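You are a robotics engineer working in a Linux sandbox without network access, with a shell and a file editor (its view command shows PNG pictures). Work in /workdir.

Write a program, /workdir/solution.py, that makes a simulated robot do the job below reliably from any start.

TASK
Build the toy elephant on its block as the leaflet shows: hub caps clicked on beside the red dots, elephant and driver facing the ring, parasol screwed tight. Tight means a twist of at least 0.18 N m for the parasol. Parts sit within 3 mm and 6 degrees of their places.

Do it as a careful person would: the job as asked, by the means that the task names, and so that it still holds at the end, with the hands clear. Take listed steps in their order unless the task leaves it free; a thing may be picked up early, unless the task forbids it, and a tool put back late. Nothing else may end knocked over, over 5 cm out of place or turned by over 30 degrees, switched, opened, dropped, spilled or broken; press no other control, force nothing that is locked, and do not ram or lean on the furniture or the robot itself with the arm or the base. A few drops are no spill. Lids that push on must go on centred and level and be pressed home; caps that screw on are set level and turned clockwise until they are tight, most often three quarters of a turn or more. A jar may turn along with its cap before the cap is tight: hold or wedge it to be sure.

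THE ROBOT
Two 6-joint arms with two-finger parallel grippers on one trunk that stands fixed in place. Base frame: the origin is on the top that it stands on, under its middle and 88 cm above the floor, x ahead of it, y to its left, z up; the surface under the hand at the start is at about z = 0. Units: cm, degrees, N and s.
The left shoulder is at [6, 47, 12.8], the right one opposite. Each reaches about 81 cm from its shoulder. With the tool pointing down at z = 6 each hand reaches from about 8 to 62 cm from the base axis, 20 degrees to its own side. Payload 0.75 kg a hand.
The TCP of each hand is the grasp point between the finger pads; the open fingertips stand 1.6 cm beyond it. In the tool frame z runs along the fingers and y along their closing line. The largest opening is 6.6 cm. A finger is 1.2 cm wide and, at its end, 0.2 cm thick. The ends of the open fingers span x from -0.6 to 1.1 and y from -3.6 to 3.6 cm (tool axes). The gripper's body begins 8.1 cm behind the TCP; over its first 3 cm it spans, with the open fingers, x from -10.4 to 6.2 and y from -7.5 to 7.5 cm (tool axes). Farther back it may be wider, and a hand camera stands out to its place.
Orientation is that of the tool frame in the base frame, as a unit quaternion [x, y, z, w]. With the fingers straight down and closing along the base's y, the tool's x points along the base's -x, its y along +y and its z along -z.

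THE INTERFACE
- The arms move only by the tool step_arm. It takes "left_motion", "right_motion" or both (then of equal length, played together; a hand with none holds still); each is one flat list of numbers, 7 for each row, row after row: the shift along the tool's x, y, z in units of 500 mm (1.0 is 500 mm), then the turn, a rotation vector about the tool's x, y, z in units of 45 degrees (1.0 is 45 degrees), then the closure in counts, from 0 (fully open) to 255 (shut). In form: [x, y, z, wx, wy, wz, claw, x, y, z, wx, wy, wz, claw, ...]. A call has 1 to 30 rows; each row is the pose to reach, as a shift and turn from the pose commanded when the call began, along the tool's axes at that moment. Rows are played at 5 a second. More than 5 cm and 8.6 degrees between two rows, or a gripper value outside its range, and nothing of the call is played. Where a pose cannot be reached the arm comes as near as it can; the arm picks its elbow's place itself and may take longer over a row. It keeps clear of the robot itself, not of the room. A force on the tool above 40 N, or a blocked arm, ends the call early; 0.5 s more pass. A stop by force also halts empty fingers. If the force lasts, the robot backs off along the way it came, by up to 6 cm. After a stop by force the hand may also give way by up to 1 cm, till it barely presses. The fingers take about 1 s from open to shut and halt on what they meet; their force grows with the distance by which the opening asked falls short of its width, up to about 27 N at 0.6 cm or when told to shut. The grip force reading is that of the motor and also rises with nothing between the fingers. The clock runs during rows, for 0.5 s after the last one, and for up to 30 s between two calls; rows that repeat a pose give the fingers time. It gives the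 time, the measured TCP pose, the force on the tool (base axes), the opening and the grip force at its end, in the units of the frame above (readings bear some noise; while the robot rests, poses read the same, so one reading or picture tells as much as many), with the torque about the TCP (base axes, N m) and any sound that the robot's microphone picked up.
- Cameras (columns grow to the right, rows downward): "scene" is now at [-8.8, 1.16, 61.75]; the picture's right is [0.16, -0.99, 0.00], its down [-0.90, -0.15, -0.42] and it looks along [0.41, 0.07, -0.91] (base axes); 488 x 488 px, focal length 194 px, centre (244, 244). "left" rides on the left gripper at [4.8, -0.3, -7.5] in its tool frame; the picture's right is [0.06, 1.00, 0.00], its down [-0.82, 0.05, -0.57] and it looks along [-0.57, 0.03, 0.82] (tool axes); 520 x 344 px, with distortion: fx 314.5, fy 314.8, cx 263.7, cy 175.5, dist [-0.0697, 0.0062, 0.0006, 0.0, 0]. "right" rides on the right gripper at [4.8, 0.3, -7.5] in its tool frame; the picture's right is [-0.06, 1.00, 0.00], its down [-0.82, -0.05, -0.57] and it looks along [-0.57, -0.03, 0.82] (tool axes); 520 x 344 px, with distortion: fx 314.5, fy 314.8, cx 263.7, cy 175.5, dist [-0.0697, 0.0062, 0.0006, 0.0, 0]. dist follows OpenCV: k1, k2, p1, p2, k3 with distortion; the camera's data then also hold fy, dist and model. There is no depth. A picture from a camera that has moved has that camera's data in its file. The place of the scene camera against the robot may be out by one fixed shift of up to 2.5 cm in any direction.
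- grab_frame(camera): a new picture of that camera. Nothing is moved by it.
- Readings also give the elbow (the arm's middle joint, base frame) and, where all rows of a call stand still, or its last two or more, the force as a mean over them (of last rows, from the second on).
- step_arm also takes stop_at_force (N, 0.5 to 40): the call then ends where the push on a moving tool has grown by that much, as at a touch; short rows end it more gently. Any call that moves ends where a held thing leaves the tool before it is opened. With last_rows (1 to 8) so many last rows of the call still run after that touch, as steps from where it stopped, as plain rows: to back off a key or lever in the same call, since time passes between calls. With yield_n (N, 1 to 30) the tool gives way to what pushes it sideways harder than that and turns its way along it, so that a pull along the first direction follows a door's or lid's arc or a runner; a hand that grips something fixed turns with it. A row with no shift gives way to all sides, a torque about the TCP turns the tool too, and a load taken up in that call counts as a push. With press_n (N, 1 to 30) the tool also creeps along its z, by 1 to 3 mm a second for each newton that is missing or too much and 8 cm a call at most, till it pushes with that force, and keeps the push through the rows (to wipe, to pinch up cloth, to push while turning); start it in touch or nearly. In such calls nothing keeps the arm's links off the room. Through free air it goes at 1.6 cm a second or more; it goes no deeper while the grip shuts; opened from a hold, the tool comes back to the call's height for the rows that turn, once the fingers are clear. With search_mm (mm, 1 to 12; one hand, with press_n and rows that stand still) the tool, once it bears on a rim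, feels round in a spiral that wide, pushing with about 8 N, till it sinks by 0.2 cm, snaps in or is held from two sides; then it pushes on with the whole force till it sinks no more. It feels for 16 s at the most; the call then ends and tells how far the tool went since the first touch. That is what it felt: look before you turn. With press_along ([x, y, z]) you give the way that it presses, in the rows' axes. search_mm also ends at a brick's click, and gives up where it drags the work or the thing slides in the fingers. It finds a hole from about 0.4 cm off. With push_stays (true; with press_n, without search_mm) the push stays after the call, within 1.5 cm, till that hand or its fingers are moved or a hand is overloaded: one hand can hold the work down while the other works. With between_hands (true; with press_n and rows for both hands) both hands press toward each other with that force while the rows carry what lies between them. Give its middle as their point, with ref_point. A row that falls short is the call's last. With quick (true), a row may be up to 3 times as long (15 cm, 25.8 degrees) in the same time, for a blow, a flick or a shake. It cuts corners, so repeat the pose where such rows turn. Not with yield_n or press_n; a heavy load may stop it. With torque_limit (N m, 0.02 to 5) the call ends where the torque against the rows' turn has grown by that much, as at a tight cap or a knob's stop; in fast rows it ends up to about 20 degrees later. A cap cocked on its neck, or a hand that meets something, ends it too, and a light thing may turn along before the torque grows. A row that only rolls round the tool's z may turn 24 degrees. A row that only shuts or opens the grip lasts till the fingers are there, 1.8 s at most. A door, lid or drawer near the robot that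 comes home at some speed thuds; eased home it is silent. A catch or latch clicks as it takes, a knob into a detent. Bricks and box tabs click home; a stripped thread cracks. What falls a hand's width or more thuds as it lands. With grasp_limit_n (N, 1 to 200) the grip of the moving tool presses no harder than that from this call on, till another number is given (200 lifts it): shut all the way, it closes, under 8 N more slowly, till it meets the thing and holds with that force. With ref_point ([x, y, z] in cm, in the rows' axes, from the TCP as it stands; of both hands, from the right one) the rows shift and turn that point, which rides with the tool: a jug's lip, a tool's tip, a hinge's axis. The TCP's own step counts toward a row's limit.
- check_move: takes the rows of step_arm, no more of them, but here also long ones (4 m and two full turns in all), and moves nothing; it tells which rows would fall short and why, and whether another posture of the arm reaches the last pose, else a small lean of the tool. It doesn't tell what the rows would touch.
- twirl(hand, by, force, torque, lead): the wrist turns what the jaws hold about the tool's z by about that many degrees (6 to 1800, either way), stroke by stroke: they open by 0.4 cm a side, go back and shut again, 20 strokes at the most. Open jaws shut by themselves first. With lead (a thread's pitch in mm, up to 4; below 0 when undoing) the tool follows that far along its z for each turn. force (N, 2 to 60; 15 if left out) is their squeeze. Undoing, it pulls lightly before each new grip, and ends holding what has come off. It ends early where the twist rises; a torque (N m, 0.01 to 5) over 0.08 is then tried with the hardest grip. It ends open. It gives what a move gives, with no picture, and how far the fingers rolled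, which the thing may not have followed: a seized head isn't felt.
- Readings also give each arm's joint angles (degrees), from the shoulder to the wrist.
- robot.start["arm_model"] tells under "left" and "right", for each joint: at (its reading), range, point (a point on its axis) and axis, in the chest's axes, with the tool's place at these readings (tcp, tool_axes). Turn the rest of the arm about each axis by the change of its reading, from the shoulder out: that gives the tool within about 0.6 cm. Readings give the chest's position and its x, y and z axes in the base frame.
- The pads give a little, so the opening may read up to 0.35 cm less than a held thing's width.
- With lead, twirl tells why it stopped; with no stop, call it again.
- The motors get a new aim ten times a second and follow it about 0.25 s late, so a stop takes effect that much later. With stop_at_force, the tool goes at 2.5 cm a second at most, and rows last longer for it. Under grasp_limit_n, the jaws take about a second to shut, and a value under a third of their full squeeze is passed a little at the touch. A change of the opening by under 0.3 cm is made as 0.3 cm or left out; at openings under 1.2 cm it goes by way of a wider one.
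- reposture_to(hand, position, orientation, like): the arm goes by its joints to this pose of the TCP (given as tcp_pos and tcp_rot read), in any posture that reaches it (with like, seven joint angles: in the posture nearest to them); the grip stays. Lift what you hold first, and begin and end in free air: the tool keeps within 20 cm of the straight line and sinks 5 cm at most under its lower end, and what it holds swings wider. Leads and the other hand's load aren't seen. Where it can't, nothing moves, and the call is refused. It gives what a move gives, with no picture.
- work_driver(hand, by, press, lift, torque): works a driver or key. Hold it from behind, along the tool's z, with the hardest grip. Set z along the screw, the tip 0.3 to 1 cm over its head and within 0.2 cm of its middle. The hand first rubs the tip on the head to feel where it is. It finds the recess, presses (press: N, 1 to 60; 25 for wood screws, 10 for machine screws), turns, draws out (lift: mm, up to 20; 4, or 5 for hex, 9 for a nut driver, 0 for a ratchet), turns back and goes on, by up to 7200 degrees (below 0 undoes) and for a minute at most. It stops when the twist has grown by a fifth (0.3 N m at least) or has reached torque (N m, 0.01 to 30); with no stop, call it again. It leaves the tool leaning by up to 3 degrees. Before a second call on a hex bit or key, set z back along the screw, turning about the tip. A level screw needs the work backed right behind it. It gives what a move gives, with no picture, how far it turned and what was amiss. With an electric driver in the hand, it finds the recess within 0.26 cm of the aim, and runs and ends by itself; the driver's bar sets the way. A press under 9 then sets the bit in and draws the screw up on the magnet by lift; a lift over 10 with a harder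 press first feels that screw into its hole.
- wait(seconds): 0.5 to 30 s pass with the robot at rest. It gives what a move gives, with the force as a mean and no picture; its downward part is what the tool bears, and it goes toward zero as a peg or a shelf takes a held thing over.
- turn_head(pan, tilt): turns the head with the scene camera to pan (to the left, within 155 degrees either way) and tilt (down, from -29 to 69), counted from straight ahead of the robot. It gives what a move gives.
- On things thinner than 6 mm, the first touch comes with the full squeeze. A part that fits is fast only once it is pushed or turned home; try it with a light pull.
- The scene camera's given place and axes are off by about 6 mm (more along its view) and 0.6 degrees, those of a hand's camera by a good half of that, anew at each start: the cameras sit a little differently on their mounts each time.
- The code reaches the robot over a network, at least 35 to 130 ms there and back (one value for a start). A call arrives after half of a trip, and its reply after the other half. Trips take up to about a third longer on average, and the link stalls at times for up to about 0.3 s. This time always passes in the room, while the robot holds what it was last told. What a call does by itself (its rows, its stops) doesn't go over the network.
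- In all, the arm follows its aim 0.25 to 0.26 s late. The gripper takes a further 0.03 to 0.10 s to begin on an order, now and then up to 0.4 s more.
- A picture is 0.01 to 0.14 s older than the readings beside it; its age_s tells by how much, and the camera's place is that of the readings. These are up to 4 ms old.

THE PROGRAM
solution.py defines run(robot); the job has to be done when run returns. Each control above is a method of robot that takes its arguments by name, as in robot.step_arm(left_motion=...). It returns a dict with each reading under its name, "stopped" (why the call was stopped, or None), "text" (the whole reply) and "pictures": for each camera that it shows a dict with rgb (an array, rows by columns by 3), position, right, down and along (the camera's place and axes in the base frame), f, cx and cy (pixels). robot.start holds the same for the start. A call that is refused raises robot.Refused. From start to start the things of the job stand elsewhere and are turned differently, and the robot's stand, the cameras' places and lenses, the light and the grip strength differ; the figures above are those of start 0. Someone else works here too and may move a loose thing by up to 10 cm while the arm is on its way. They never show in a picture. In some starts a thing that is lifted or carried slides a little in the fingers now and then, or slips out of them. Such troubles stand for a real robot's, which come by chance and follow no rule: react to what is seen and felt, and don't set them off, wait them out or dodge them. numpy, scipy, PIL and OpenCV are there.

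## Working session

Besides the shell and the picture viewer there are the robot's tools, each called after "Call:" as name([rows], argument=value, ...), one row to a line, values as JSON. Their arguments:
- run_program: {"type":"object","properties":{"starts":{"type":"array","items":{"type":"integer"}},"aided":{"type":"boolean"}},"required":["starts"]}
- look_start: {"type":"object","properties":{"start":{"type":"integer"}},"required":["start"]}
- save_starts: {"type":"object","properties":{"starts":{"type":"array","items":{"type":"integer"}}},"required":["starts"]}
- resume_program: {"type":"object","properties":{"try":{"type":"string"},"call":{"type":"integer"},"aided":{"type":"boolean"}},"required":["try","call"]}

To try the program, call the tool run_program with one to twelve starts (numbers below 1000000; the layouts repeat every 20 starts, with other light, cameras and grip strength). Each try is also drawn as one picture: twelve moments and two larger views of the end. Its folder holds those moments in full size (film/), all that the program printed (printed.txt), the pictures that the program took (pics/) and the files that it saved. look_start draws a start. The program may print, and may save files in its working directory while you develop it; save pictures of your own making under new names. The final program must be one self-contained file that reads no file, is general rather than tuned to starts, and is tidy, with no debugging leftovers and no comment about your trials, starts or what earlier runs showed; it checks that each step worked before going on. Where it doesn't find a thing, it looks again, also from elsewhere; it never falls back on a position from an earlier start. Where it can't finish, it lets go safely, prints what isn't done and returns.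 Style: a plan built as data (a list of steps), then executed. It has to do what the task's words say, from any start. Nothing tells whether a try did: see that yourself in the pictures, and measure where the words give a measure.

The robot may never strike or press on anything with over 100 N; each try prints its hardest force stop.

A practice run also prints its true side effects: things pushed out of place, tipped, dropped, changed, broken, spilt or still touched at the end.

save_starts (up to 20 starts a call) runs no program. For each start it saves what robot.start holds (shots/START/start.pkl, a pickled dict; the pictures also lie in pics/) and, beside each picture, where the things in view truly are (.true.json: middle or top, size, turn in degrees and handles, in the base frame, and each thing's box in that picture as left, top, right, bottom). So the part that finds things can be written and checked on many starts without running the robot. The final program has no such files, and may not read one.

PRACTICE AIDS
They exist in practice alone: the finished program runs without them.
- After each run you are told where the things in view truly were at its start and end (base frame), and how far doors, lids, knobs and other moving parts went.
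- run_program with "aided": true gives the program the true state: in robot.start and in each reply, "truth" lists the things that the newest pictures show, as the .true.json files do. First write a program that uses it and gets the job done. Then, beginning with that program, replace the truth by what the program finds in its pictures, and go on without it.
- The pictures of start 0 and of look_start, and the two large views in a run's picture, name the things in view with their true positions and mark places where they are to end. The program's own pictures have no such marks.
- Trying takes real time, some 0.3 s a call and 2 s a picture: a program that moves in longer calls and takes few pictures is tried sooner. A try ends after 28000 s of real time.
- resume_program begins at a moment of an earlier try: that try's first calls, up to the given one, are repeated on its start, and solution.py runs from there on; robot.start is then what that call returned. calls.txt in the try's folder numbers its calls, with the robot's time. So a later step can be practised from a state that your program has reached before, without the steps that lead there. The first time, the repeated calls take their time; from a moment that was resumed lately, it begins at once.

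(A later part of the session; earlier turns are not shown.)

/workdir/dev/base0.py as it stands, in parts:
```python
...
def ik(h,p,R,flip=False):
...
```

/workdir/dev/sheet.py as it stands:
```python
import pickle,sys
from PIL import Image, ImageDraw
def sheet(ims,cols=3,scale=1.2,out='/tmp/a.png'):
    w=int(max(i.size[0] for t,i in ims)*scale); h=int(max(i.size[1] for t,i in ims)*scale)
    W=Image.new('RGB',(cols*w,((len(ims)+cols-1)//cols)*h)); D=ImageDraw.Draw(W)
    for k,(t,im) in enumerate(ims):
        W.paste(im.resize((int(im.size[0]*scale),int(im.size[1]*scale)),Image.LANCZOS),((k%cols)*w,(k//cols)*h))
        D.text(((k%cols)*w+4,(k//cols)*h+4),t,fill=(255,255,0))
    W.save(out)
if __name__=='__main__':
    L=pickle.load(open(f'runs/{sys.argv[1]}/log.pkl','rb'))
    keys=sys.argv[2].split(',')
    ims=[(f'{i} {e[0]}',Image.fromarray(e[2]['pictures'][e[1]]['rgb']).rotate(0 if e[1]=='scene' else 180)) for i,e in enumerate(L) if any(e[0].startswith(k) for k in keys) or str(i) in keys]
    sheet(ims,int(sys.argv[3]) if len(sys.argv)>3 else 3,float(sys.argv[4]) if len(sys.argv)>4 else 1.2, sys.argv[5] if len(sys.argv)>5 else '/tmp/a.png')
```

Call:
run_program(starts=[0,21,41])

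```text
start 0: the program ran to its end; ended at 197 s after 165 calls; force stops 0; side effects: none; picture: runs/006_start0/film.png
truly, at the start (base frame, cm): wheeled axle middle [12.8, 26.4, 3.0], turned 66.0 degrees; spoked wheel middle [10.3, -12.8, 3.0], turned -25.0 degrees; wheeled axle middle [19.0, 23.6, 3.0], turned 66.0 degrees; spoked wheel middle [16.4, -15.7, 3.0], turned -25.0 degrees; brass elephant middle [33.0, 19.8, 5.0], turned -12.0 degrees; red saddle middle [20.0, 43.8, 1.7], turned -163.0 degrees; round seat middle [18.6, 11.6, 1.0], turned 6.0 degrees; elephant driver middle [27.0, -4.2, 2.0], turned 125.0 degrees; parasol middle [28.5, -26.8, 3.0], turned -165.0 degrees; toy cart middle [21.7, 3.0, 4.7], turned -90.0 degrees; toy elephant leaflet middle [48.7, 3.6, 13.3], turned -90.0 degrees; axle rest middle [16.0, 25.2, 1.6], turned -114.0 degrees; parasol block middle [36.8, -24.2, 1.0], turned -119.0 degrees; wheel rack middle [12.2, -17.0, 1.2], turned -115.0 degrees
truly, at the end (base frame, cm): wheeled axle middle [12.8, 26.4, 3.0], turned 66.0 degrees; spoked wheel middle [10.3, -12.8, 3.0], turned -25.0 degrees; wheeled axle middle [19.0, 23.6, 3.0], turned 66.0 degrees; spoked wheel middle [16.4, -15.7, 3.0], turned -25.0 degrees; brass elephant middle [33.0, 19.8, 5.0], turned -12.0 degrees; red saddle middle [20.0, 43.8, 1.7], turned -163.0 degrees; round seat middle [18.6, 11.6, 1.0], turned 6.0 degrees; elephant driver middle [27.0, -4.2, 2.0], turned 125.0 degrees; red hub cap middle [7.7, -18.5, 3.0], turned -25.0 degrees; red hub cap middle [13.8, -21.4, 3.0], turned -25.0 degrees; parasol middle [28.5, -26.8, 3.0], turned -165.0 degrees; toy cart middle [21.7, 3.0, 4.7], turned -90.0 degrees; toy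 elephant leaflet middle [48.7, 3.6, 13.3], turned -90.0 degrees; axle rest middle [16.0, 25.2, 1.6], turned -114.0 degrees; wheel rack middle [12.2, -17.0, 1.2], turned -115.0 degrees; parasol block middle [36.8, -24.2, 1.0], turned -119.0 degrees
'left hand out of reach, approached as far as the arm can', 'row 1 (row 1: the arm would meet the other arm; short by 1.1 cm and 0.0 degrees)')]
STOP None [('left hand out of reach, approached as far as the arm can', 'row 1 (row 1: the arm would meet the other arm; short by 1.1 cm and 0.0 degrees)')]
STOP None [('left hand out of reach, approached as far as the arm can', 'row 1 (row 1: the arm would meet the other arm; short by 1.1 cm and 0.0 degrees)')]
STOP None [('left hand out of reach, approached as far as the arm can', 'row 1 (row 1: the arm would meet the other arm; short by 1.1 cm and 0.0 degrees)')]
STOP None [('left hand out of reach, approached as far as the arm can', 'row 1 (row 1: the arm would meet the other arm; short by 1.1 cm and 0.0 degrees)')]
STOP None [('left hand out of reach, approached as far as the arm can', 'row 1 (row 1: the arm would meet the other arm; short by 1.1 cm and 0.0 degrees)')]
STOP None [('left hand out of reach, approached as far as the arm can', 'row 1 (row 1: the arm would meet the other arm; short by 1.1 cm and 0.0 degrees)')]
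STOP None [('left hand out of reach, approached as far as the arm can', 'row 1 (row 1: the arm would meet the other arm; short by 1.0 cm and 0.0 degrees)')]
STOP None [('left hand out of reach, approached as far as the arm can', 'row 1 (row 1: the arm would meet the other arm; short by 1.1 cm and 0.0 degrees)')]
STOP None [('left hand out of reach, approached as far as the arm can', 'row 1 (row 1: the arm would meet the other arm; short by 1.0 cm and 0.0 degrees)')]
STOP None [('left hand out of reach, approached as far as the arm can', 'row 1 (row 1: the arm would meet the other arm; short by 1.0 cm and 0.0 degrees)')]
STOP None [('left hand out of reach, approached as far as the arm can', 'row 1 (row 1: the arm would meet the other arm; short by 1.0 cm and 0.0 degrees)')]
STOP None [('left hand out of reach, approached as far as the arm can', 'row 1 (row 1: the arm would meet the other arm; short by 1.0 cm and 0.0 degrees)')]
STOP None [('left hand out of reach, approached as far as the arm can', 'row 1 (row 1: the arm would meet the other arm; short by 0.9 cm and 0.0 degrees)')]
STOP None [('left hand out of reach, approached as far as the arm can', 'row 1 (row 1: the arm would meet the other arm; short by 1.0 cm and 0.0 degrees)')]
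STOP None [('left hand out of reach, approached as far as the arm can', 'row 1 (row 1: the arm would meet the other arm; short by 2.5 cm and 0.0 degrees)')]

start 21: the program ran to its end; ended at 195 s after 165 calls; force stops 0; side effects: none; picture: runs/006_start21/film.png
truly, at the start (base frame, cm): wheeled axle middle [23.8, 14.8, 3.0], turned 121.0 degrees; spoked wheel middle [11.0, -14.7, 3.0], turned -12.0 degrees; wheeled axle middle [29.6, 18.4, 3.0], turned 121.0 degrees; spoked wheel middle [17.7, -16.1, 3.0], turned -12.0 degrees; brass elephant middle [36.1, 36.0, 5.0], turned 103.0 degrees; red saddle middle [21.3, 33.7, 1.7], turned -173.0 degrees; round seat middle [12.2, 30.2, 1.0], turned 162.0 degrees; elephant driver middle [22.7, -8.4, 2.0], turned -107.0 degrees; red hub cap middle [9.8, -20.8, 3.0], turned -11.0 degrees; red hub cap middle [16.4, -22.2, 3.0], turned -11.0 degrees; parasol middle [32.0, -18.6, 4.4], turned -104.0 degrees; axle rest middle [26.6, 16.8, 1.6], turned -59.0 degrees; toy cart middle [21.8, 3.0, 4.7], turned -90.0 degrees; parasol block middle [32.0, -18.6, 1.0], turned -104.0 degrees; toy elephant leaflet middle [49.9, -1.9, 13.3], turned -90.0 degrees
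truly, at the end (base frame, cm): wheeled axle middle [23.8, 14.8, 3.0], turned 121.0 degrees; spoked wheel middle [11.0, -14.7, 3.0], turned -12.0 degrees; wheeled axle middle [29.6, 18.4, 3.0], turned 121.0 degrees; spoked wheel middle [17.7, -16.1, 3.0], turned -12.0 degrees; brass elephant middle [36.1, 36.0, 5.0], turned 103.0 degrees; red saddle middle [21.3, 33.7, 1.7], turned -173.0 degrees; round seat middle [12.2, 30.2, 1.0], turned 162.0 degrees; elephant driver middle [22.7, -8.4, 2.0], turned -107.0 degrees; red hub cap middle [9.8, -20.8, 3.0], turned -11.0 degrees; red hub cap middle [16.4, -22.2, 3.0], turned -11.0 degrees; parasol middle [32.0, -18.6, 4.4], turned -104.0 degrees; toy cart middle [21.8, 3.0, 4.7], turned -90.0 degrees; axle rest middle [26.6, 16.8, 1.6], turned -59.0 degrees; parasol block middle [32.0, -18.6, 1.0], turned -104.0 degrees; wheel rack middle [13.9, -18.4, 1.2], turned -102.0 degrees; toy elephant leaflet middle [49.9, -1.9, 13.3], turned -90.0 degrees
'left hand out of reach, approached as far as the arm can', 'row 2 (row 2: the arm would meet the other arm; short by 1.0 cm and 7.0 degrees)')]
STOP None [('left hand out of reach, approached as far as the arm can', 'row 2 (row 2: the arm would meet the other arm; short by 2.1 cm and 8.0 degrees)')]
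STOP None [('left hand out of reach, approached as far as the arm can', 'row 2 (row 2: the arm would meet the other arm; short by 1.2 cm and 6.0 degrees)')]
STOP None [('left hand out of reach, approached as far as the arm can', 'row 2 (row 2: the arm would meet the other arm; short by 2.3 cm and 7.0 degrees)')]
STOP None [('left hand out of reach, approached as far as the arm can', 'row 2 (row 2: the arm would meet the other arm; short by 1.7 cm and 7.0 degrees)')]
STOP None [('left hand out of reach, approached as far as the arm can', 'row 2 (row 2: the arm would meet the other arm; short by 1.0 cm and 6.0 degrees)')]
STOP None [('left hand out of reach, approached as far as the arm can', 'row 2 (row 2: the arm would meet the other arm; short by 1.5 cm and 7.0 degrees)')]
STOP None [('left hand out of reach, approached as far as the arm can', 'row 2 (row 2: the arm would meet the other arm; short by 1.4 cm and 8.0 degrees)')]
STOP None [('left hand out of reach, approached as far as the arm can', 'row 2 (row 2: the arm would meet the other arm; short by 1.6 cm and 7.0 degrees)')]
STOP None [('left hand out of reach, approached as far as the arm can', 'row 2 (row 2: the arm would meet the other arm; short by 2.5 cm and 6.0 degrees)')]
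STOP None [('left hand out of reach, approached as far as the arm can', 'row 2 (row 2: the arm would meet the other arm; short by 3.1 cm and 7.0 degrees)')]
STOP None [('left hand out of reach, approached as far as the arm can', 'row 2 (row 2: the arm would meet the other arm; short by 2.2 cm and 6.0 degrees)')]
STOP None [('left hand out of reach, approached as far as the arm can', 'row 2 (row 2: the arm would meet the other arm; short by 1.0 cm and 6.0 degrees)')]
STOP None [('left hand out of reach, approached as far as the arm can', 'row 2 (row 2: the arm would meet the other arm; short by 2.3 cm and 7.0 degrees)')]
STOP None [('left hand out of reach, approached as far as the arm can', 'row 8 (row 8: the arm would meet the other arm; short by 0.8 cm and 0.0 degrees)')]
STOP None [('left hand out of reach, approached as far as the arm can', 'row 2 (row 2: the arm would meet the other arm; short by 1.8 cm and 0.0 degrees)')]

start 41: the program ran to its end; ended at 202 s after 165 calls; force stops 0; side effects: none; picture: runs/006_start41/film.png
truly, at the start (base frame, cm): wheeled axle middle [23.8, 14.8, 3.0], turned 121.0 degrees; spoked wheel middle [11.0, -14.7, 3.0], turned -12.0 degrees; wheeled axle middle [29.6, 18.4, 3.0], turned 121.0 degrees; spoked wheel middle [17.7, -16.1, 3.0], turned -12.0 degrees; brass elephant middle [36.1, 36.0, 5.0], turned 103.0 degrees; red saddle middle [21.3, 33.7, 1.7], turned -173.0 degrees; round seat middle [12.2, 30.2, 1.0], turned 162.0 degrees; elephant driver middle [22.7, -8.4, 2.0], turned -107.0 degrees; red hub cap middle [9.8, -20.8, 3.0], turned -11.0 degrees; parasol middle [32.0, -18.6, 4.4], turned -104.0 degrees; axle rest middle [26.6, 16.8, 1.6], turned -59.0 degrees; toy cart middle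 [21.8, 3.0, 4.7], turned -90.0 degrees; parasol block middle [32.0, -18.6, 1.0], turned -104.0 degrees; toy elephant leaflet middle [49.9, -1.9, 13.3], turned -90.0 degrees
truly, at the end (base frame, cm): wheeled axle middle [23.8, 14.8, 3.0], turned 121.0 degrees; spoked wheel middle [11.0, -14.7, 3.0], turned -12.0 degrees; wheeled axle middle [29.6, 18.4, 3.0], turned 121.0 degrees; spoked wheel middle [17.7, -16.1, 3.0], turned -12.0 degrees; brass elephant middle [36.1, 36.0, 5.0], turned 103.0 degrees; red saddle middle [21.3, 33.7, 1.7], turned -173.0 degrees; round seat middle [12.2, 30.2, 1.0], turned 162.0 degrees; elephant driver middle [22.7, -8.4, 2.0], turned -107.0 degrees; red hub cap middle [9.8, -20.8, 3.0], turned -11.0 degrees; toy cart middle [21.8, 3.0, 4.7], turned -90.0 degrees; axle rest middle [26.6, 16.8, 1.6], turned -59.0 degrees; parasol block middle [32.0, -18.6, 1.0], turned -104.0 degrees; toy elephant leaflet middle [49.9, -1.9, 13.3], turned -90.0 degrees; wheel rack middle [13.9, -18.4, 1.2], turned -102.0 degrees
'left hand out of reach, approached as far as the arm can', 'row 2 (row 2: the arm would meet the other arm; short by 0.7 cm and 8.0 degrees)')]
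STOP None [('left hand out of reach, approached as far as the arm can', 'row 2 (row 2: the arm would meet the other arm; short by 1.0 cm and 8.0 degrees)')]
STOP None [('left hand out of reach, approached as far as the arm can', 'row 2 (row 2: the arm would meet the other arm; short by 1.5 cm and 6.0 degrees)')]
STOP None [('left hand out of reach, approached as far as the arm can', 'row 2 (row 2: the arm would meet the other arm; short by 1.0 cm and 7.0 degrees)')]
STOP None [('left hand out of reach, approached as far as the arm can', 'row 2 (row 2: the arm would meet the other arm; short by 1.4 cm and 7.0 degrees)')]
STOP None [('left hand out of reach, approached as far as the arm can', 'row 2 (row 2: the arm would meet the other arm; short by 1.2 cm and 7.0 degrees)')]
STOP None [('left hand out of reach, approached as far as the arm can', 'row 2 (row 2: the arm would meet the other arm; short by 1.0 cm and 7.0 degrees)')]
STOP None [('left hand out of reach, approached as far as the arm can', 'row 2 (row 2: the arm would meet the other arm; short by 1.1 cm and 7.0 degrees)')]
STOP None [('left hand out of reach, approached as far as the arm can', 'row 2 (row 2: the arm would meet the other arm; short by 1.2 cm and 8.0 degrees)')]
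STOP None [('left hand out of reach, approached as far as the arm can', 'row 2 (row 2: the arm would meet the other arm; short by 3.4 cm and 7.0 degrees)')]
STOP None [('left hand out of reach, approached as far as the arm can', 'row 2 (row 2: the arm would meet the other arm; short by 1.4 cm and 8.0 degrees)')]
STOP None [('left hand out of reach, approached as far as the arm can', 'row 2 (row 2: the arm would meet the other arm; short by 1.3 cm and 7.0 degrees)')]
STOP None [('left hand out of reach, approached as far as the arm can', 'row 2 (row 2: the arm would meet the other arm; short by 1.7 cm and 8.0 degrees)')]
STOP None [('left hand out of reach, approached as far as the arm can', 'row 2 (row 2: the arm would meet the other arm; short by 1.1 cm and 8.0 degrees)')]
STOP None [('left hand out of reach, approached as far as the arm can', 'row 2 (row 2: the arm would meet the other arm; short by 1.8 cm and 8.0 degrees)')]
STOP None [('left hand out of reach, approached as far as the arm can', 'row 2 (row 2: the arm would meet the other arm; short by 3.7 cm and 8.0 degrees)')]
```

```bash
cd /workdir; cat > dev/an3.py <<'EOF'
import sys; sys.path.insert(0,'dev')
from base0 import *
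np.set_printoptions(precision=2,suppress=True,linewidth=200)
rec=pickle.load(open(f'runs/{sys.argv[1]}/rec.pkl','rb'))
h='right'
for r in rec:
    if r[1] in('view','up'): continue
    qc=ik(h,*r[2]); qr=ik(h,np.array(r[3][h+'_tcp_pos']),Rot.from_quat(r[3][h+'_tcp_rot']).as_matrix())
    print(r[1],'dq',qr-qc,'dp',np.array(r[3][h+'_tcp_pos'])-r[2][0], r[3][h+'_ft_force'],r[3][h+'_torque'])
EOF
python3 dev/an3.py 006_start21
```

```text
start dq [-0.1  -0.05 -0.36 -0.78  0.36  0.31] dp [ 0.24 -0.1   0.16] [1.5, 1.8, 5.7] [-0.31, 0.08, 0.09]
zero dq [-0.09  0.04 -0.24 -0.76  0.27  0.36] dp [ 0.22 -0.12  0.03] [0.5, -1.8, 2.9] [-0.24, 0.11, 0.07]
zero dq [-0.1   0.1  -0.3  -0.75  0.38  0.37] dp [ 0.21 -0.12  0.01] [-1.3, -1.6, 4.5] [-0.19, 0.08, 0.07]
zero dq [-0.08  0.11 -0.27 -0.75  0.34  0.37] dp [ 0.2  -0.12 -0.01] [-1.1, -1.8, 2.8] [-0.18, 0.04, 0.04]
zero dq [-0.1   0.07 -0.16 -0.73  0.28  0.33] dp [ 0.19 -0.15 -0.04] [-0.5, -1.4, 3.5] [-0.18, 0.01, 0.04]
zero dq [-0.08  0.07 -0.12 -0.72  0.23  0.33] dp [ 0.18 -0.15 -0.06] [-0.9, -2.1, 3.1] [-0.19, 0.03, 0.06]
zero dq [-0.08  0.08 -0.11 -0.72  0.22  0.32] dp [ 0.18 -0.15 -0.07] [-1.6, -1.2, 3.3] [-0.13, 0.05, 0.04]
zero dq [-0.07  0.08 -0.07 -0.71  0.17  0.32] dp [ 0.17 -0.15 -0.09] [-1.5, -1.7, 2.3] [-0.17, 0.07, 0.04]
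zero dq [-0.1   0.14 -0.19 -0.71  0.35  0.32] dp [ 0.18 -0.15 -0.08] [-1.5, -0.9, 3.0] [-0.13, -0.02, 0.04]
zero dq [-0.08  0.15 -0.16 -0.7   0.31  0.32] dp [ 0.17 -0.15 -0.1 ] [-1.4, -1.8, 2.6] [-0.11, -0.01, 0.02]
zero dq [-0.08  0.15 -0.15 -0.7   0.29  0.32] dp [ 0.17 -0.15 -0.11] [-1.8, -2.2, 1.9] [-0.13, 0.01, 0.02]
zero dq [-0.07  0.15 -0.12 -0.7   0.27  0.32] dp [ 0.16 -0.15 -0.12] [-1.0, -3.2, 2.2] [-0.11, 0.04, 0.01]
zero dq [-0.07  0.16 -0.11 -0.7   0.25  0.32] dp [ 0.16 -0.15 -0.13] [-1.2, -1.9, 2.5] [-0.14, 0.02, 0.02]
wait dq [-0.06  0.18 -0.04 -0.68  0.16  0.3 ] dp [ 0.15 -0.15 -0.18] [-1.8, -1.6, 2.6] [-0.08, -0.01, 0.04]
wait dq [-0.04  0.2  -0.01 -0.67  0.1   0.3 ] dp [ 0.14 -0.14 -0.21] [-1.0, -1.5, 2.0] [-0.13, 0.01, 0.02]
wait dq [-0.05  0.28 -0.1  -0.66  0.25  0.22] dp [ 0.14 -0.14 -0.23] [-1.5, -2.3, 1.4] [-0.12, -0.02, 0.03]
wait dq [ 0.01  0.32 -0.08 -0.67  0.19  0.27] dp [ 0.11 -0.11 -0.26] [-1.3, -1.7, 1.3] [-0.07, 0.0, 0.03]
wait dq [-0.    0.39 -0.16 -0.66  0.31  0.27] dp [ 0.11 -0.11 -0.28] [-1.6, -1.5, 1.6] [-0.05, 0.03, 0.02]
wait dq [ 0.01  0.41 -0.16 -0.66  0.29  0.27] dp [ 0.11 -0.1  -0.29] [-1.6, -1.4, 1.4] [-0.03, 0.01, 0.0]
down dq [-0.18 -0.16 -0.28 -0.79  0.41  0.33] dp [ 0.26 -0.18  0.19] [1.6, 1.6, 6.3] [-0.29, 0.13, 0.07]
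down dq [-0.19 -0.14 -0.24 -0.6   0.35  0.13] dp [ 0.23 -0.15  0.17] [1.6, 0.4, 4.6] [-0.3, 0.12, 0.07]
down dq [-0.14 -0.12 -0.35 -0.82  0.43  0.4 ] dp [ 0.25 -0.14  0.2 ] [2.1, 0.7, 6.1] [-0.31, 0.05, 0.13]
down dq [-0.14 -0.13 -0.36 -0.82  0.45  0.4 ] dp [ 0.25 -0.14  0.21] [1.6, 1.6, 6.4] [-0.28, 0.08, 0.07]
down dq [-0.2  -0.17 -0.33 -0.8   0.47  0.34] dp [ 0.27 -0.18  0.22] [1.2, 2.1, 5.4] [-0.27, 0.11, 0.11]
down dq [-0.18 -0.11 -0.43 -0.82  0.5   0.37] dp [ 0.28 -0.14  0.23] [1.8, 1.7, 5.4] [-0.28, 0.1, 0.1]
down dq [-0.17 -0.13 -0.3  -0.79  0.4   0.35] dp [ 0.26 -0.16  0.18] [2.3, 1.5, 5.5] [-0.27, 0.07, 0.09]
down dq [-0.16 -0.18 -0.25 -0.8   0.4   0.36] dp [ 0.24 -0.18  0.19] [1.5, 1.0, 5.2] [-0.27, 0.11, 0.1]
down dq [-0.26 -0.12 -0.23 -0.56  0.33  0.03] dp [ 0.27 -0.17  0.15] [2.1, 0.8, 5.6] [-0.26, 0.12, 0.11]
down dq [-0.16 -0.17 -0.23 -0.79  0.36  0.34] dp [ 0.24 -0.18  0.17] [1.7, 1.4, 5.4] [-0.3, 0.1, 0.1]
down dq [-0.13 -0.01 -0.39 -0.8   0.36  0.38] dp [ 0.27 -0.1   0.15] [1.5, 0.6, 6.0] [-0.28, 0.08, 0.11]
down dq [-0.04 -0.06 -0.35 -0.84  0.34  0.48] dp [ 0.21 -0.09  0.16] [1.3, 1.4, 6.1] [-0.31, 0.12, 0.12]
slow dq [-0.18  0.02 -0.47 -0.79  0.42  0.34] dp [ 0.31 -0.1   0.17] [2.1, 1.2, 5.7] [-0.28, 0.11, 0.12]
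slow dq [-0.16 -0.19 -0.26 -0.8   0.42  0.36] dp [ 0.24 -0.18  0.2 ] [1.8, 1.4, 5.4] [-0.32, 0.1, 0.11]
slow dq [-0.14 -0.01 -0.42 -0.8   0.39  0.37] dp [ 0.28 -0.1   0.16] [1.4, 1.2, 6.1] [-0.3, 0.05, 0.09]
slow dq [-0.16 -0.07 -0.32 -0.79  0.35  0.33] dp [ 0.27 -0.14  0.15] [1.0, 0.9, 5.5] [-0.3, 0.12, 0.06]
slow dq [-0.06 -0.05 -0.32 -0.82  0.31  0.45] dp [ 0.22 -0.1   0.14] [2.5, 0.6, 6.0] [-0.32, 0.12, 0.08]
slow dq [-0.2  -0.1  -0.2  -0.57  0.28  0.08] dp [ 0.24 -0.15  0.13] [1.9, 1.0, 6.4] [-0.3, 0.1, 0.12]
slow dq [-0.11 -0.2  -0.15 -0.8   0.3   0.39] dp [ 0.2  -0.18  0.15] [2.3, 1.3, 5.9] [-0.32, 0.11, 0.06]
slow dq [-0.13 -0.07 -0.32 -0.62  0.35  0.2 ] dp [ 0.22 -0.1   0.17] [1.9, 1.9, 5.6] [-0.3, 0.12, 0.09]
```

```bash
cd /workdir; cut -c1-200 runs/006_start21/printed.txt | head -20; python3 - <<'EOF'
import sys; sys.path.insert(0,'dev')
from base0 import *
rec=pickle.load(open(f'runs/006_start21/rec.pkl','rb'))
for r in rec:
    if r[1]=='view': print(r[0],r[3]['clock'],r[2][0],r[3][r[0]+'_tcp_pos'],r[3][r[0]+'_joint angles'],r[3]['right_tcp_pos'])
EOF
```

```text
STOP None [('right hand out of reach, approached as far as the arm can', 'row 2 (row 2: joint 5 at its end (1 is at the shoulder); short by 2.6 cm and 0.0 degrees)')]
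STOP None [('left hand out of reach, approached as far as the arm can', 'row 8 (row 8: the arm would meet the other arm; short by 1.8 cm and 5.0 degrees)')]
STOP None [('left hand out of reach, approached as far as the arm can', 'row 2 (row 2: the arm would meet the other arm; short by 1.1 cm and 7.0 degrees)')]
STOP None [('left hand out of reach, approached as far as the arm can', 'row 2 (row 2: the arm would meet the other arm; short by 1.6 cm and 8.0 degrees)')]
STOP None [('left hand out of reach, approached as far as the arm can', 'row 2 (row 2: the arm would meet the other arm; short by 1.1 cm and 7.0 degrees)')]
STOP None [('left hand out of reach, approached as far as the arm can', 'row 2 (row 2: the arm would meet the other arm; short by 3.1 cm and 7.0 degrees)')]
STOP None [('left hand out of reach, approached as far as the arm can', 'row 2 (row 2: the arm would meet the other arm; short by 3.3 cm and 3.0 degrees)')]
STOP None [('left hand out of reach, approached as far as the arm can', 'row 2 (row 2: the arm would meet the other arm; short by 2.7 cm and 5.0 degrees)')]
STOP None [('left hand out of reach, approached as far as the arm can', 'row 2 (row 2: the arm would meet the other arm; short by 0.9 cm and 7.0 degrees)')]
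STOP None [('left hand out of reach, approached as far as the arm can', 'row 7 (row 7: the arm would meet the other arm; short by 0.7 cm and 5.0 degrees)')]
STOP None [('left hand out of reach, approached as far as the arm can', 'row 5 (row 5: the arm would meet the other arm; short by 0.5 cm and 4.0 degrees)')]
STOP None [('left hand out of reach, approached as far as the arm can', 'row 2 (row 2: the arm would meet the other arm; short by 0.5 cm and 7.0 degrees)')]
STOP None [('left hand out of reach, approached as far as the arm can', 'row 2 (row 2: the arm would meet the other arm; short by 1.0 cm and 7.0 degrees)')]
STOP None [('left hand out of reach, approached as far as the arm can', 'row 2 (row 2: the arm would meet the other arm; short by 2.1 cm and 8.0 degrees)')]
STOP None [('left hand out of reach, approached as far as the arm can', 'row 2 (row 2: the arm would meet the other arm; short by 1.2 cm and 6.0 degrees)')]
STOP None [('left hand out of reach, approached as far as the arm can', 'row 2 (row 2: the arm would meet the other arm; short by 2.3 cm and 7.0 degrees)')]
STOP None [('left hand out of reach, approached as far as the arm can', 'row 2 (row 2: the arm would meet the other arm; short by 1.7 cm and 7.0 degrees)')]
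STOP None [('left hand out of reach, approached as far as the arm can', 'row 2 (row 2: the arm would meet the other arm; short by 1.0 cm and 6.0 degrees)')]
STOP None [('left hand out of reach, approached as far as the arm can', 'row 2 (row 2: the arm would meet the other arm; short by 1.5 cm and 7.0 degrees)')]
STOP None [('left hand out of reach, approached as far as the arm can', 'row 2 (row 2: the arm would meet the other arm; short by 1.4 cm and 8.0 degrees)')]
right 93.1 [26.39 -0.59 12.5 ] [26.63, -0.68, 12.5] [66.1, 29.0, 0.0, 68.2, -0.3, 79.4, -82.8] [26.63, -0.68, 12.5]
right 95.1 [25.52 -5.22 13.81] [25.61, -5.17, 12.35] [63.3, 17.5, 0.0, 87.0, 4.0, 68.6, -61.0] [25.61, -5.17, 12.35]
right 97.3 [20.59 -9.98 11.52] [20.8, -10.16, 11.19] [65.8, -3.1, 0.0, 121.0, 7.7, 36.0, -30.7] [20.8, -10.16, 11.19]
right 99.6 [21.28 -3.75 10.46] [21.43, -3.91, 10.51] [60.9, 17.0, 0.0, 94.3, 25.0, 62.5, -16.5] [21.43, -3.91, 10.51]
right 103.0 [27.57 -0.22 14.21] [27.78, -0.32, 13.73] [64.2, 52.2, 0.0, 25.3, 2.2, 117.4, -67.8] [27.78, -0.32, 13.73]
right 106.0 [23.9  -7.22 12.4 ] [24.05, -7.15, 11.31] [54.4, 16.9, 0.0, 93.3, 26.9, 70.9, -39.9] [24.05, -7.15, 11.31]
right 108.4 [15.6  -7.1  13.39] [15.84, -7.1, 12.38] [70.7, -0.1, 0.0, 114.6, 16.6, 43.6, 20.3] [15.84, -7.1, 12.38]
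right 110.5 [21.07 -3.98 13.  ] [21.1, -4.25, 12.67] [61.5, 19.7, 0.0, 85.2, 21.6, 76.0, -3.9] [21.1, -4.25, 12.67]
right 112.5 [19.81 -3.76 18.05] [19.95, -3.87, 17.62] [70.9, 25.2, 0.0, 64.9, 2.8, 98.2, -0.2] [19.95, -3.87, 17.62]
right 114.7 [19.02  0.62 16.21] [19.08, 0.49, 15.69] [70.2, 41.5, 0.0, 42.1, 11.7, 110.9, 34.5] [19.08, 0.49, 15.69]
right 118.7 [25.91 -1.32 12.28] [25.89, -1.35, 10.57] [66.3, 28.3, 0.0, 72.9, 0.4, 76.1, -75.0] [25.89, -1.35, 10.57]
right 120.3 [28.75 -4.51 15.66] [28.77, -4.42, 14.02] [59.8, 22.1, 0.0, 76.6, 5.2, 76.2, -83.7] [28.77, -4.42, 14.02]
right 123.7 [23.81 -2.99 14.02] [23.95, -3.21, 13.63] [59.5, 34.5, 0.0, 60.0, 20.1, 100.1, -15.0] [23.95, -3.21, 13.63]
right 126.5 [30.35 -7.47 10.27] [30.5, -7.54, 10.02] [44.8, 26.5, 0.0, 83.4, 33.4, 78.2, -88.4] [30.5, -7.54, 10.02]
right 128.7 [23.11 -2.46 11.59] [23.36, -2.45, 10.68] [67.6, 25.6, 0.0, 77.3, 2.6, 76.5, -37.3] [23.36, -2.45, 10.68]
right 130.5 [21.51 -3.83 10.09] [21.7, -3.88, 9.73] [69.5, 13.4, 0.0, 99.5, 1.4, 51.1, -25.7] [21.7, -3.88, 9.73]
right 133.1 [27.03 -3.27 12.48] [27.11, -3.24, 12.57] [61.7, 15.9, 0.0, 90.4, 7.4, 57.0, -90.8] [27.11, -3.24, 12.57]
right 136.9 [18.53 -6.06 10.34] [18.78, -6.09, 10.56] [64.4, 4.0, 0.0, 115.3, 29.5, 39.0, -9.4] [18.78, -6.09, 10.56]
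right 141.1 [30.47  0.42 11.24] [30.55, 0.47, 11.16] [56.0, 41.9, 0.0, 50.1, 18.0, 92.0, -112.5] [30.55, 0.47, 11.16]
right 145.5 [16.85 -6.77 13.18] [17.18, -6.87, 12.08] [67.1, 2.6, 0.0, 111.7, 21.1, 47.4, 11.4] [17.18, -6.87, 12.08]
right 148.2 [22.27 -8.46 13.73] [22.18, -8.73, 13.51] [63.6, 4.3, 0.0, 104.3, 8.6, 57.5, -35.4] [22.18, -8.73, 13.51]
right 151.4 [28.73  0.68 11.  ] [28.91, 0.56, 8.77] [59.8, 56.4, 0.0, 27.6, 12.7, 111.8, -87.6] [28.91, 0.56, 8.77]
right 154.6 [22.28 -2.04 14.19] [22.51, -2.02, 12.29] [69.6, 34.4, 0.0, 60.0, 0.5, 96.7, -21.6] [22.51, -2.02, 12.29]
right 157.7 [26.59  1.71 10.52] [26.61, 1.62, 8.23] [65.8, 52.0, 0.0, 35.9, 3.4, 105.1, -88.3] [26.61, 1.62, 8.23]
right 160.5 [26.43 -5.67 10.7 ] [26.49, -5.74, 9.9] [52.7, 23.3, 0.0, 86.3, 26.9, 73.4, -64.0] [26.49, -5.74, 9.9]
right 163.1 [24.25  0.86 12.86] [24.54, 0.82, 11.85] [71.6, 53.0, 0.0, 28.0, -7.9, 116.3, -54.3] [24.54, 0.82, 11.85]
left 166.3 [27.55 15.77 25.07] [27.55, 15.77, 25.07] [51.9, 12.0, 0.0, 71.1, 7.0, 108.3, 7.3] [24.51, 1.0, 14.78]
left 167.3 [27.57 15.72 25.  ] [27.57, 15.72, 25.0] [51.9, 12.1, 0.0, 71.1, 7.0, 108.3, 7.3] [24.51, 1.0, 14.76]
left 168.3 [27.57 15.7  25.01] [27.57, 15.7, 25.01] [51.9, 12.1, 0.0, 71.0, 7.1, 108.3, 7.3] [24.5, 1.0, 14.74]
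left 169.3 [27.58 15.68 25.02] [27.58, 15.68, 25.02] [51.9, 12.2, 0.0, 71.0, 7.1, 108.2, 7.3] [24.49, 0.98, 14.72]
left 170.3 [27.57 15.65 25.04] [27.57, 15.65, 25.04] [51.9, 12.2, 0.0, 71.0, 7.1, 108.2, 7.3] [24.49, 0.98, 14.7]
left 171.3 [27.58 15.63 25.04] [27.58, 15.63, 25.04] [51.9, 12.2, 0.0, 70.9, 7.1, 108.2, 7.3] [24.49, 0.98, 14.69]
left 172.3 [27.58 15.62 25.04] [27.58, 15.62, 25.04] [52.0, 12.2, 0.0, 70.9, 7.1, 108.2, 7.3] [24.48, 0.98, 14.67]
left 173.4 [27.62 15.55 24.91] [27.62, 15.55, 24.91] [52.0, 12.4, 0.0, 70.8, 7.1, 108.2, 6.0] [24.5, 0.99, 14.66]
left 175.4 [28.27 12.79 18.79] [28.27, 12.79, 18.79] [52.4, 11.9, 0.0, 82.9, 9.3, 88.8, -35.0] [24.49, 0.98, 14.64]
left 177.0 [29.21 12.25 17.03] [29.21, 12.25, 17.03] [46.5, 15.9, 0.0, 82.7, 20.9, 89.0, -66.5] [24.49, 0.98, 14.62]
left 178.0 [29.22 12.24 17.05] [29.22, 12.24, 17.05] [46.4, 15.9, 0.0, 82.7, 21.0, 89.0, -66.5] [24.48, 0.98, 14.61]
left 179.0 [29.23 12.23 17.05] [29.23, 12.23, 17.05] [46.4, 15.9, 0.0, 82.7, 21.0, 89.0, -66.5] [24.45, 0.99, 14.6]
left 180.0 [29.25 12.23 17.05] [29.25, 12.23, 17.05] [46.4, 15.9, 0.0, 82.6, 21.0, 89.0, -66.5] [24.45, 0.99, 14.59]
left 181.0 [29.26 12.22 17.05] [29.26, 12.22, 17.05] [46.4, 15.9, 0.0, 82.6, 21.0, 89.0, -66.5] [24.45, 0.99, 14.59]
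left 182.0 [29.26 12.22 17.05] [29.26, 12.22, 17.05] [46.4, 16.0, 0.0, 82.6, 21.0, 89.0, -66.5] [24.44, 0.99, 14.58]
left 183.0 [29.24 12.21 17.06] [29.24, 12.21, 17.06] [46.4, 16.0, 0.0, 82.6, 21.0, 89.0, -66.5] [24.44, 0.99, 14.57]
left 184.1 [29.25 12.21 17.06] [29.25, 12.21, 17.06] [46.4, 16.0, 0.0, 82.5, 21.0, 89.0, -66.5] [24.44, 0.99, 14.57]
left 185.1 [29.25 12.2  17.06] [29.25, 12.2, 17.06] [46.4, 16.0, 0.0, 82.5, 21.0, 89.0, -66.5] [24.44, 0.99, 14.56]
left 186.1 [29.26 12.2  17.06] [29.26, 12.2, 17.06] [46.4, 16.0, 0.0, 82.5, 21.0, 89.0, -66.5] [24.44, 0.99, 14.56]
left 187.1 [29.27 12.2  17.05] [29.27, 12.2, 17.05] [46.4, 16.0, 0.0, 82.5, 21.0, 89.0, -66.5] [24.44, 0.99, 14.55]
left 188.1 [29.27 12.2  17.05] [29.27, 12.2, 17.05] [46.4, 16.0, 0.0, 82.5, 21.0, 89.1, -66.5] [24.44, 0.99, 14.55]
left 189.1 [29.27 12.2  17.04] [29.27, 12.2, 17.04] [46.4, 16.1, 0.0, 82.5, 21.0, 89.1, -66.5] [24.46, 0.96, 14.53]
left 190.1 [29.28 12.2  17.04] [29.28, 12.2, 17.04] [46.4, 16.1, 0.0, 82.5, 21.0, 89.1, -66.5] [24.45, 0.96, 14.53]
left 191.1 [29.28 12.2  17.04] [29.28, 12.2, 17.04] [46.4, 16.1, 0.0, 82.5, 21.0, 89.1, -66.5] [24.45, 0.96, 14.52]
left 192.1 [29.28 12.2  17.03] [29.28, 12.2, 17.03] [46.4, 16.1, 0.0, 82.5, 21.0, 89.1, -66.5] [24.45, 0.96, 14.52]
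left 194.3 [24.46 10.3  12.8 ] [24.46, 10.3, 12.8] [52.2, 11.8, 0.0, 97.3, 24.6, 72.6, -21.7] [23.27, 1.36, 13.71]
```

```bash
cd /workdir; cat > dev/zoom.py <<'EOF'
import pickle,sys
from PIL import Image, ImageDraw
sys.path.insert(0,'dev')
from sheet import sheet
# zoom.py run scale cols  idx:x:y:w:h ...   (coordinates in the rotated 520x344 picture)
L=pickle.load(open(f'runs/{sys.argv[1]}/log.pkl','rb')); ims=[]
for a in sys.argv[4:]:
    i,x,y,w,h=map(int,a.split(':')); e=L[i]
    ims.append((a,Image.fromarray(e[2]['pictures'][e[1]]['rgb']).rotate(0 if e[1]=='scene' else 180).crop((x,y,x+w,y+h))))
sheet(ims,int(sys.argv[3]),float(sys.argv[2]))
EOF
python3 dev/zoom.py 004_start1 4 2 4:150:170:240:130 3:150:150:240:130 52:200:110:240:130 11:130:50:240:130 38:140:100:240:130 38:140:200:240:130 34:150:40:240:130 30:140:80:240:130
```

```text
(no output)
```

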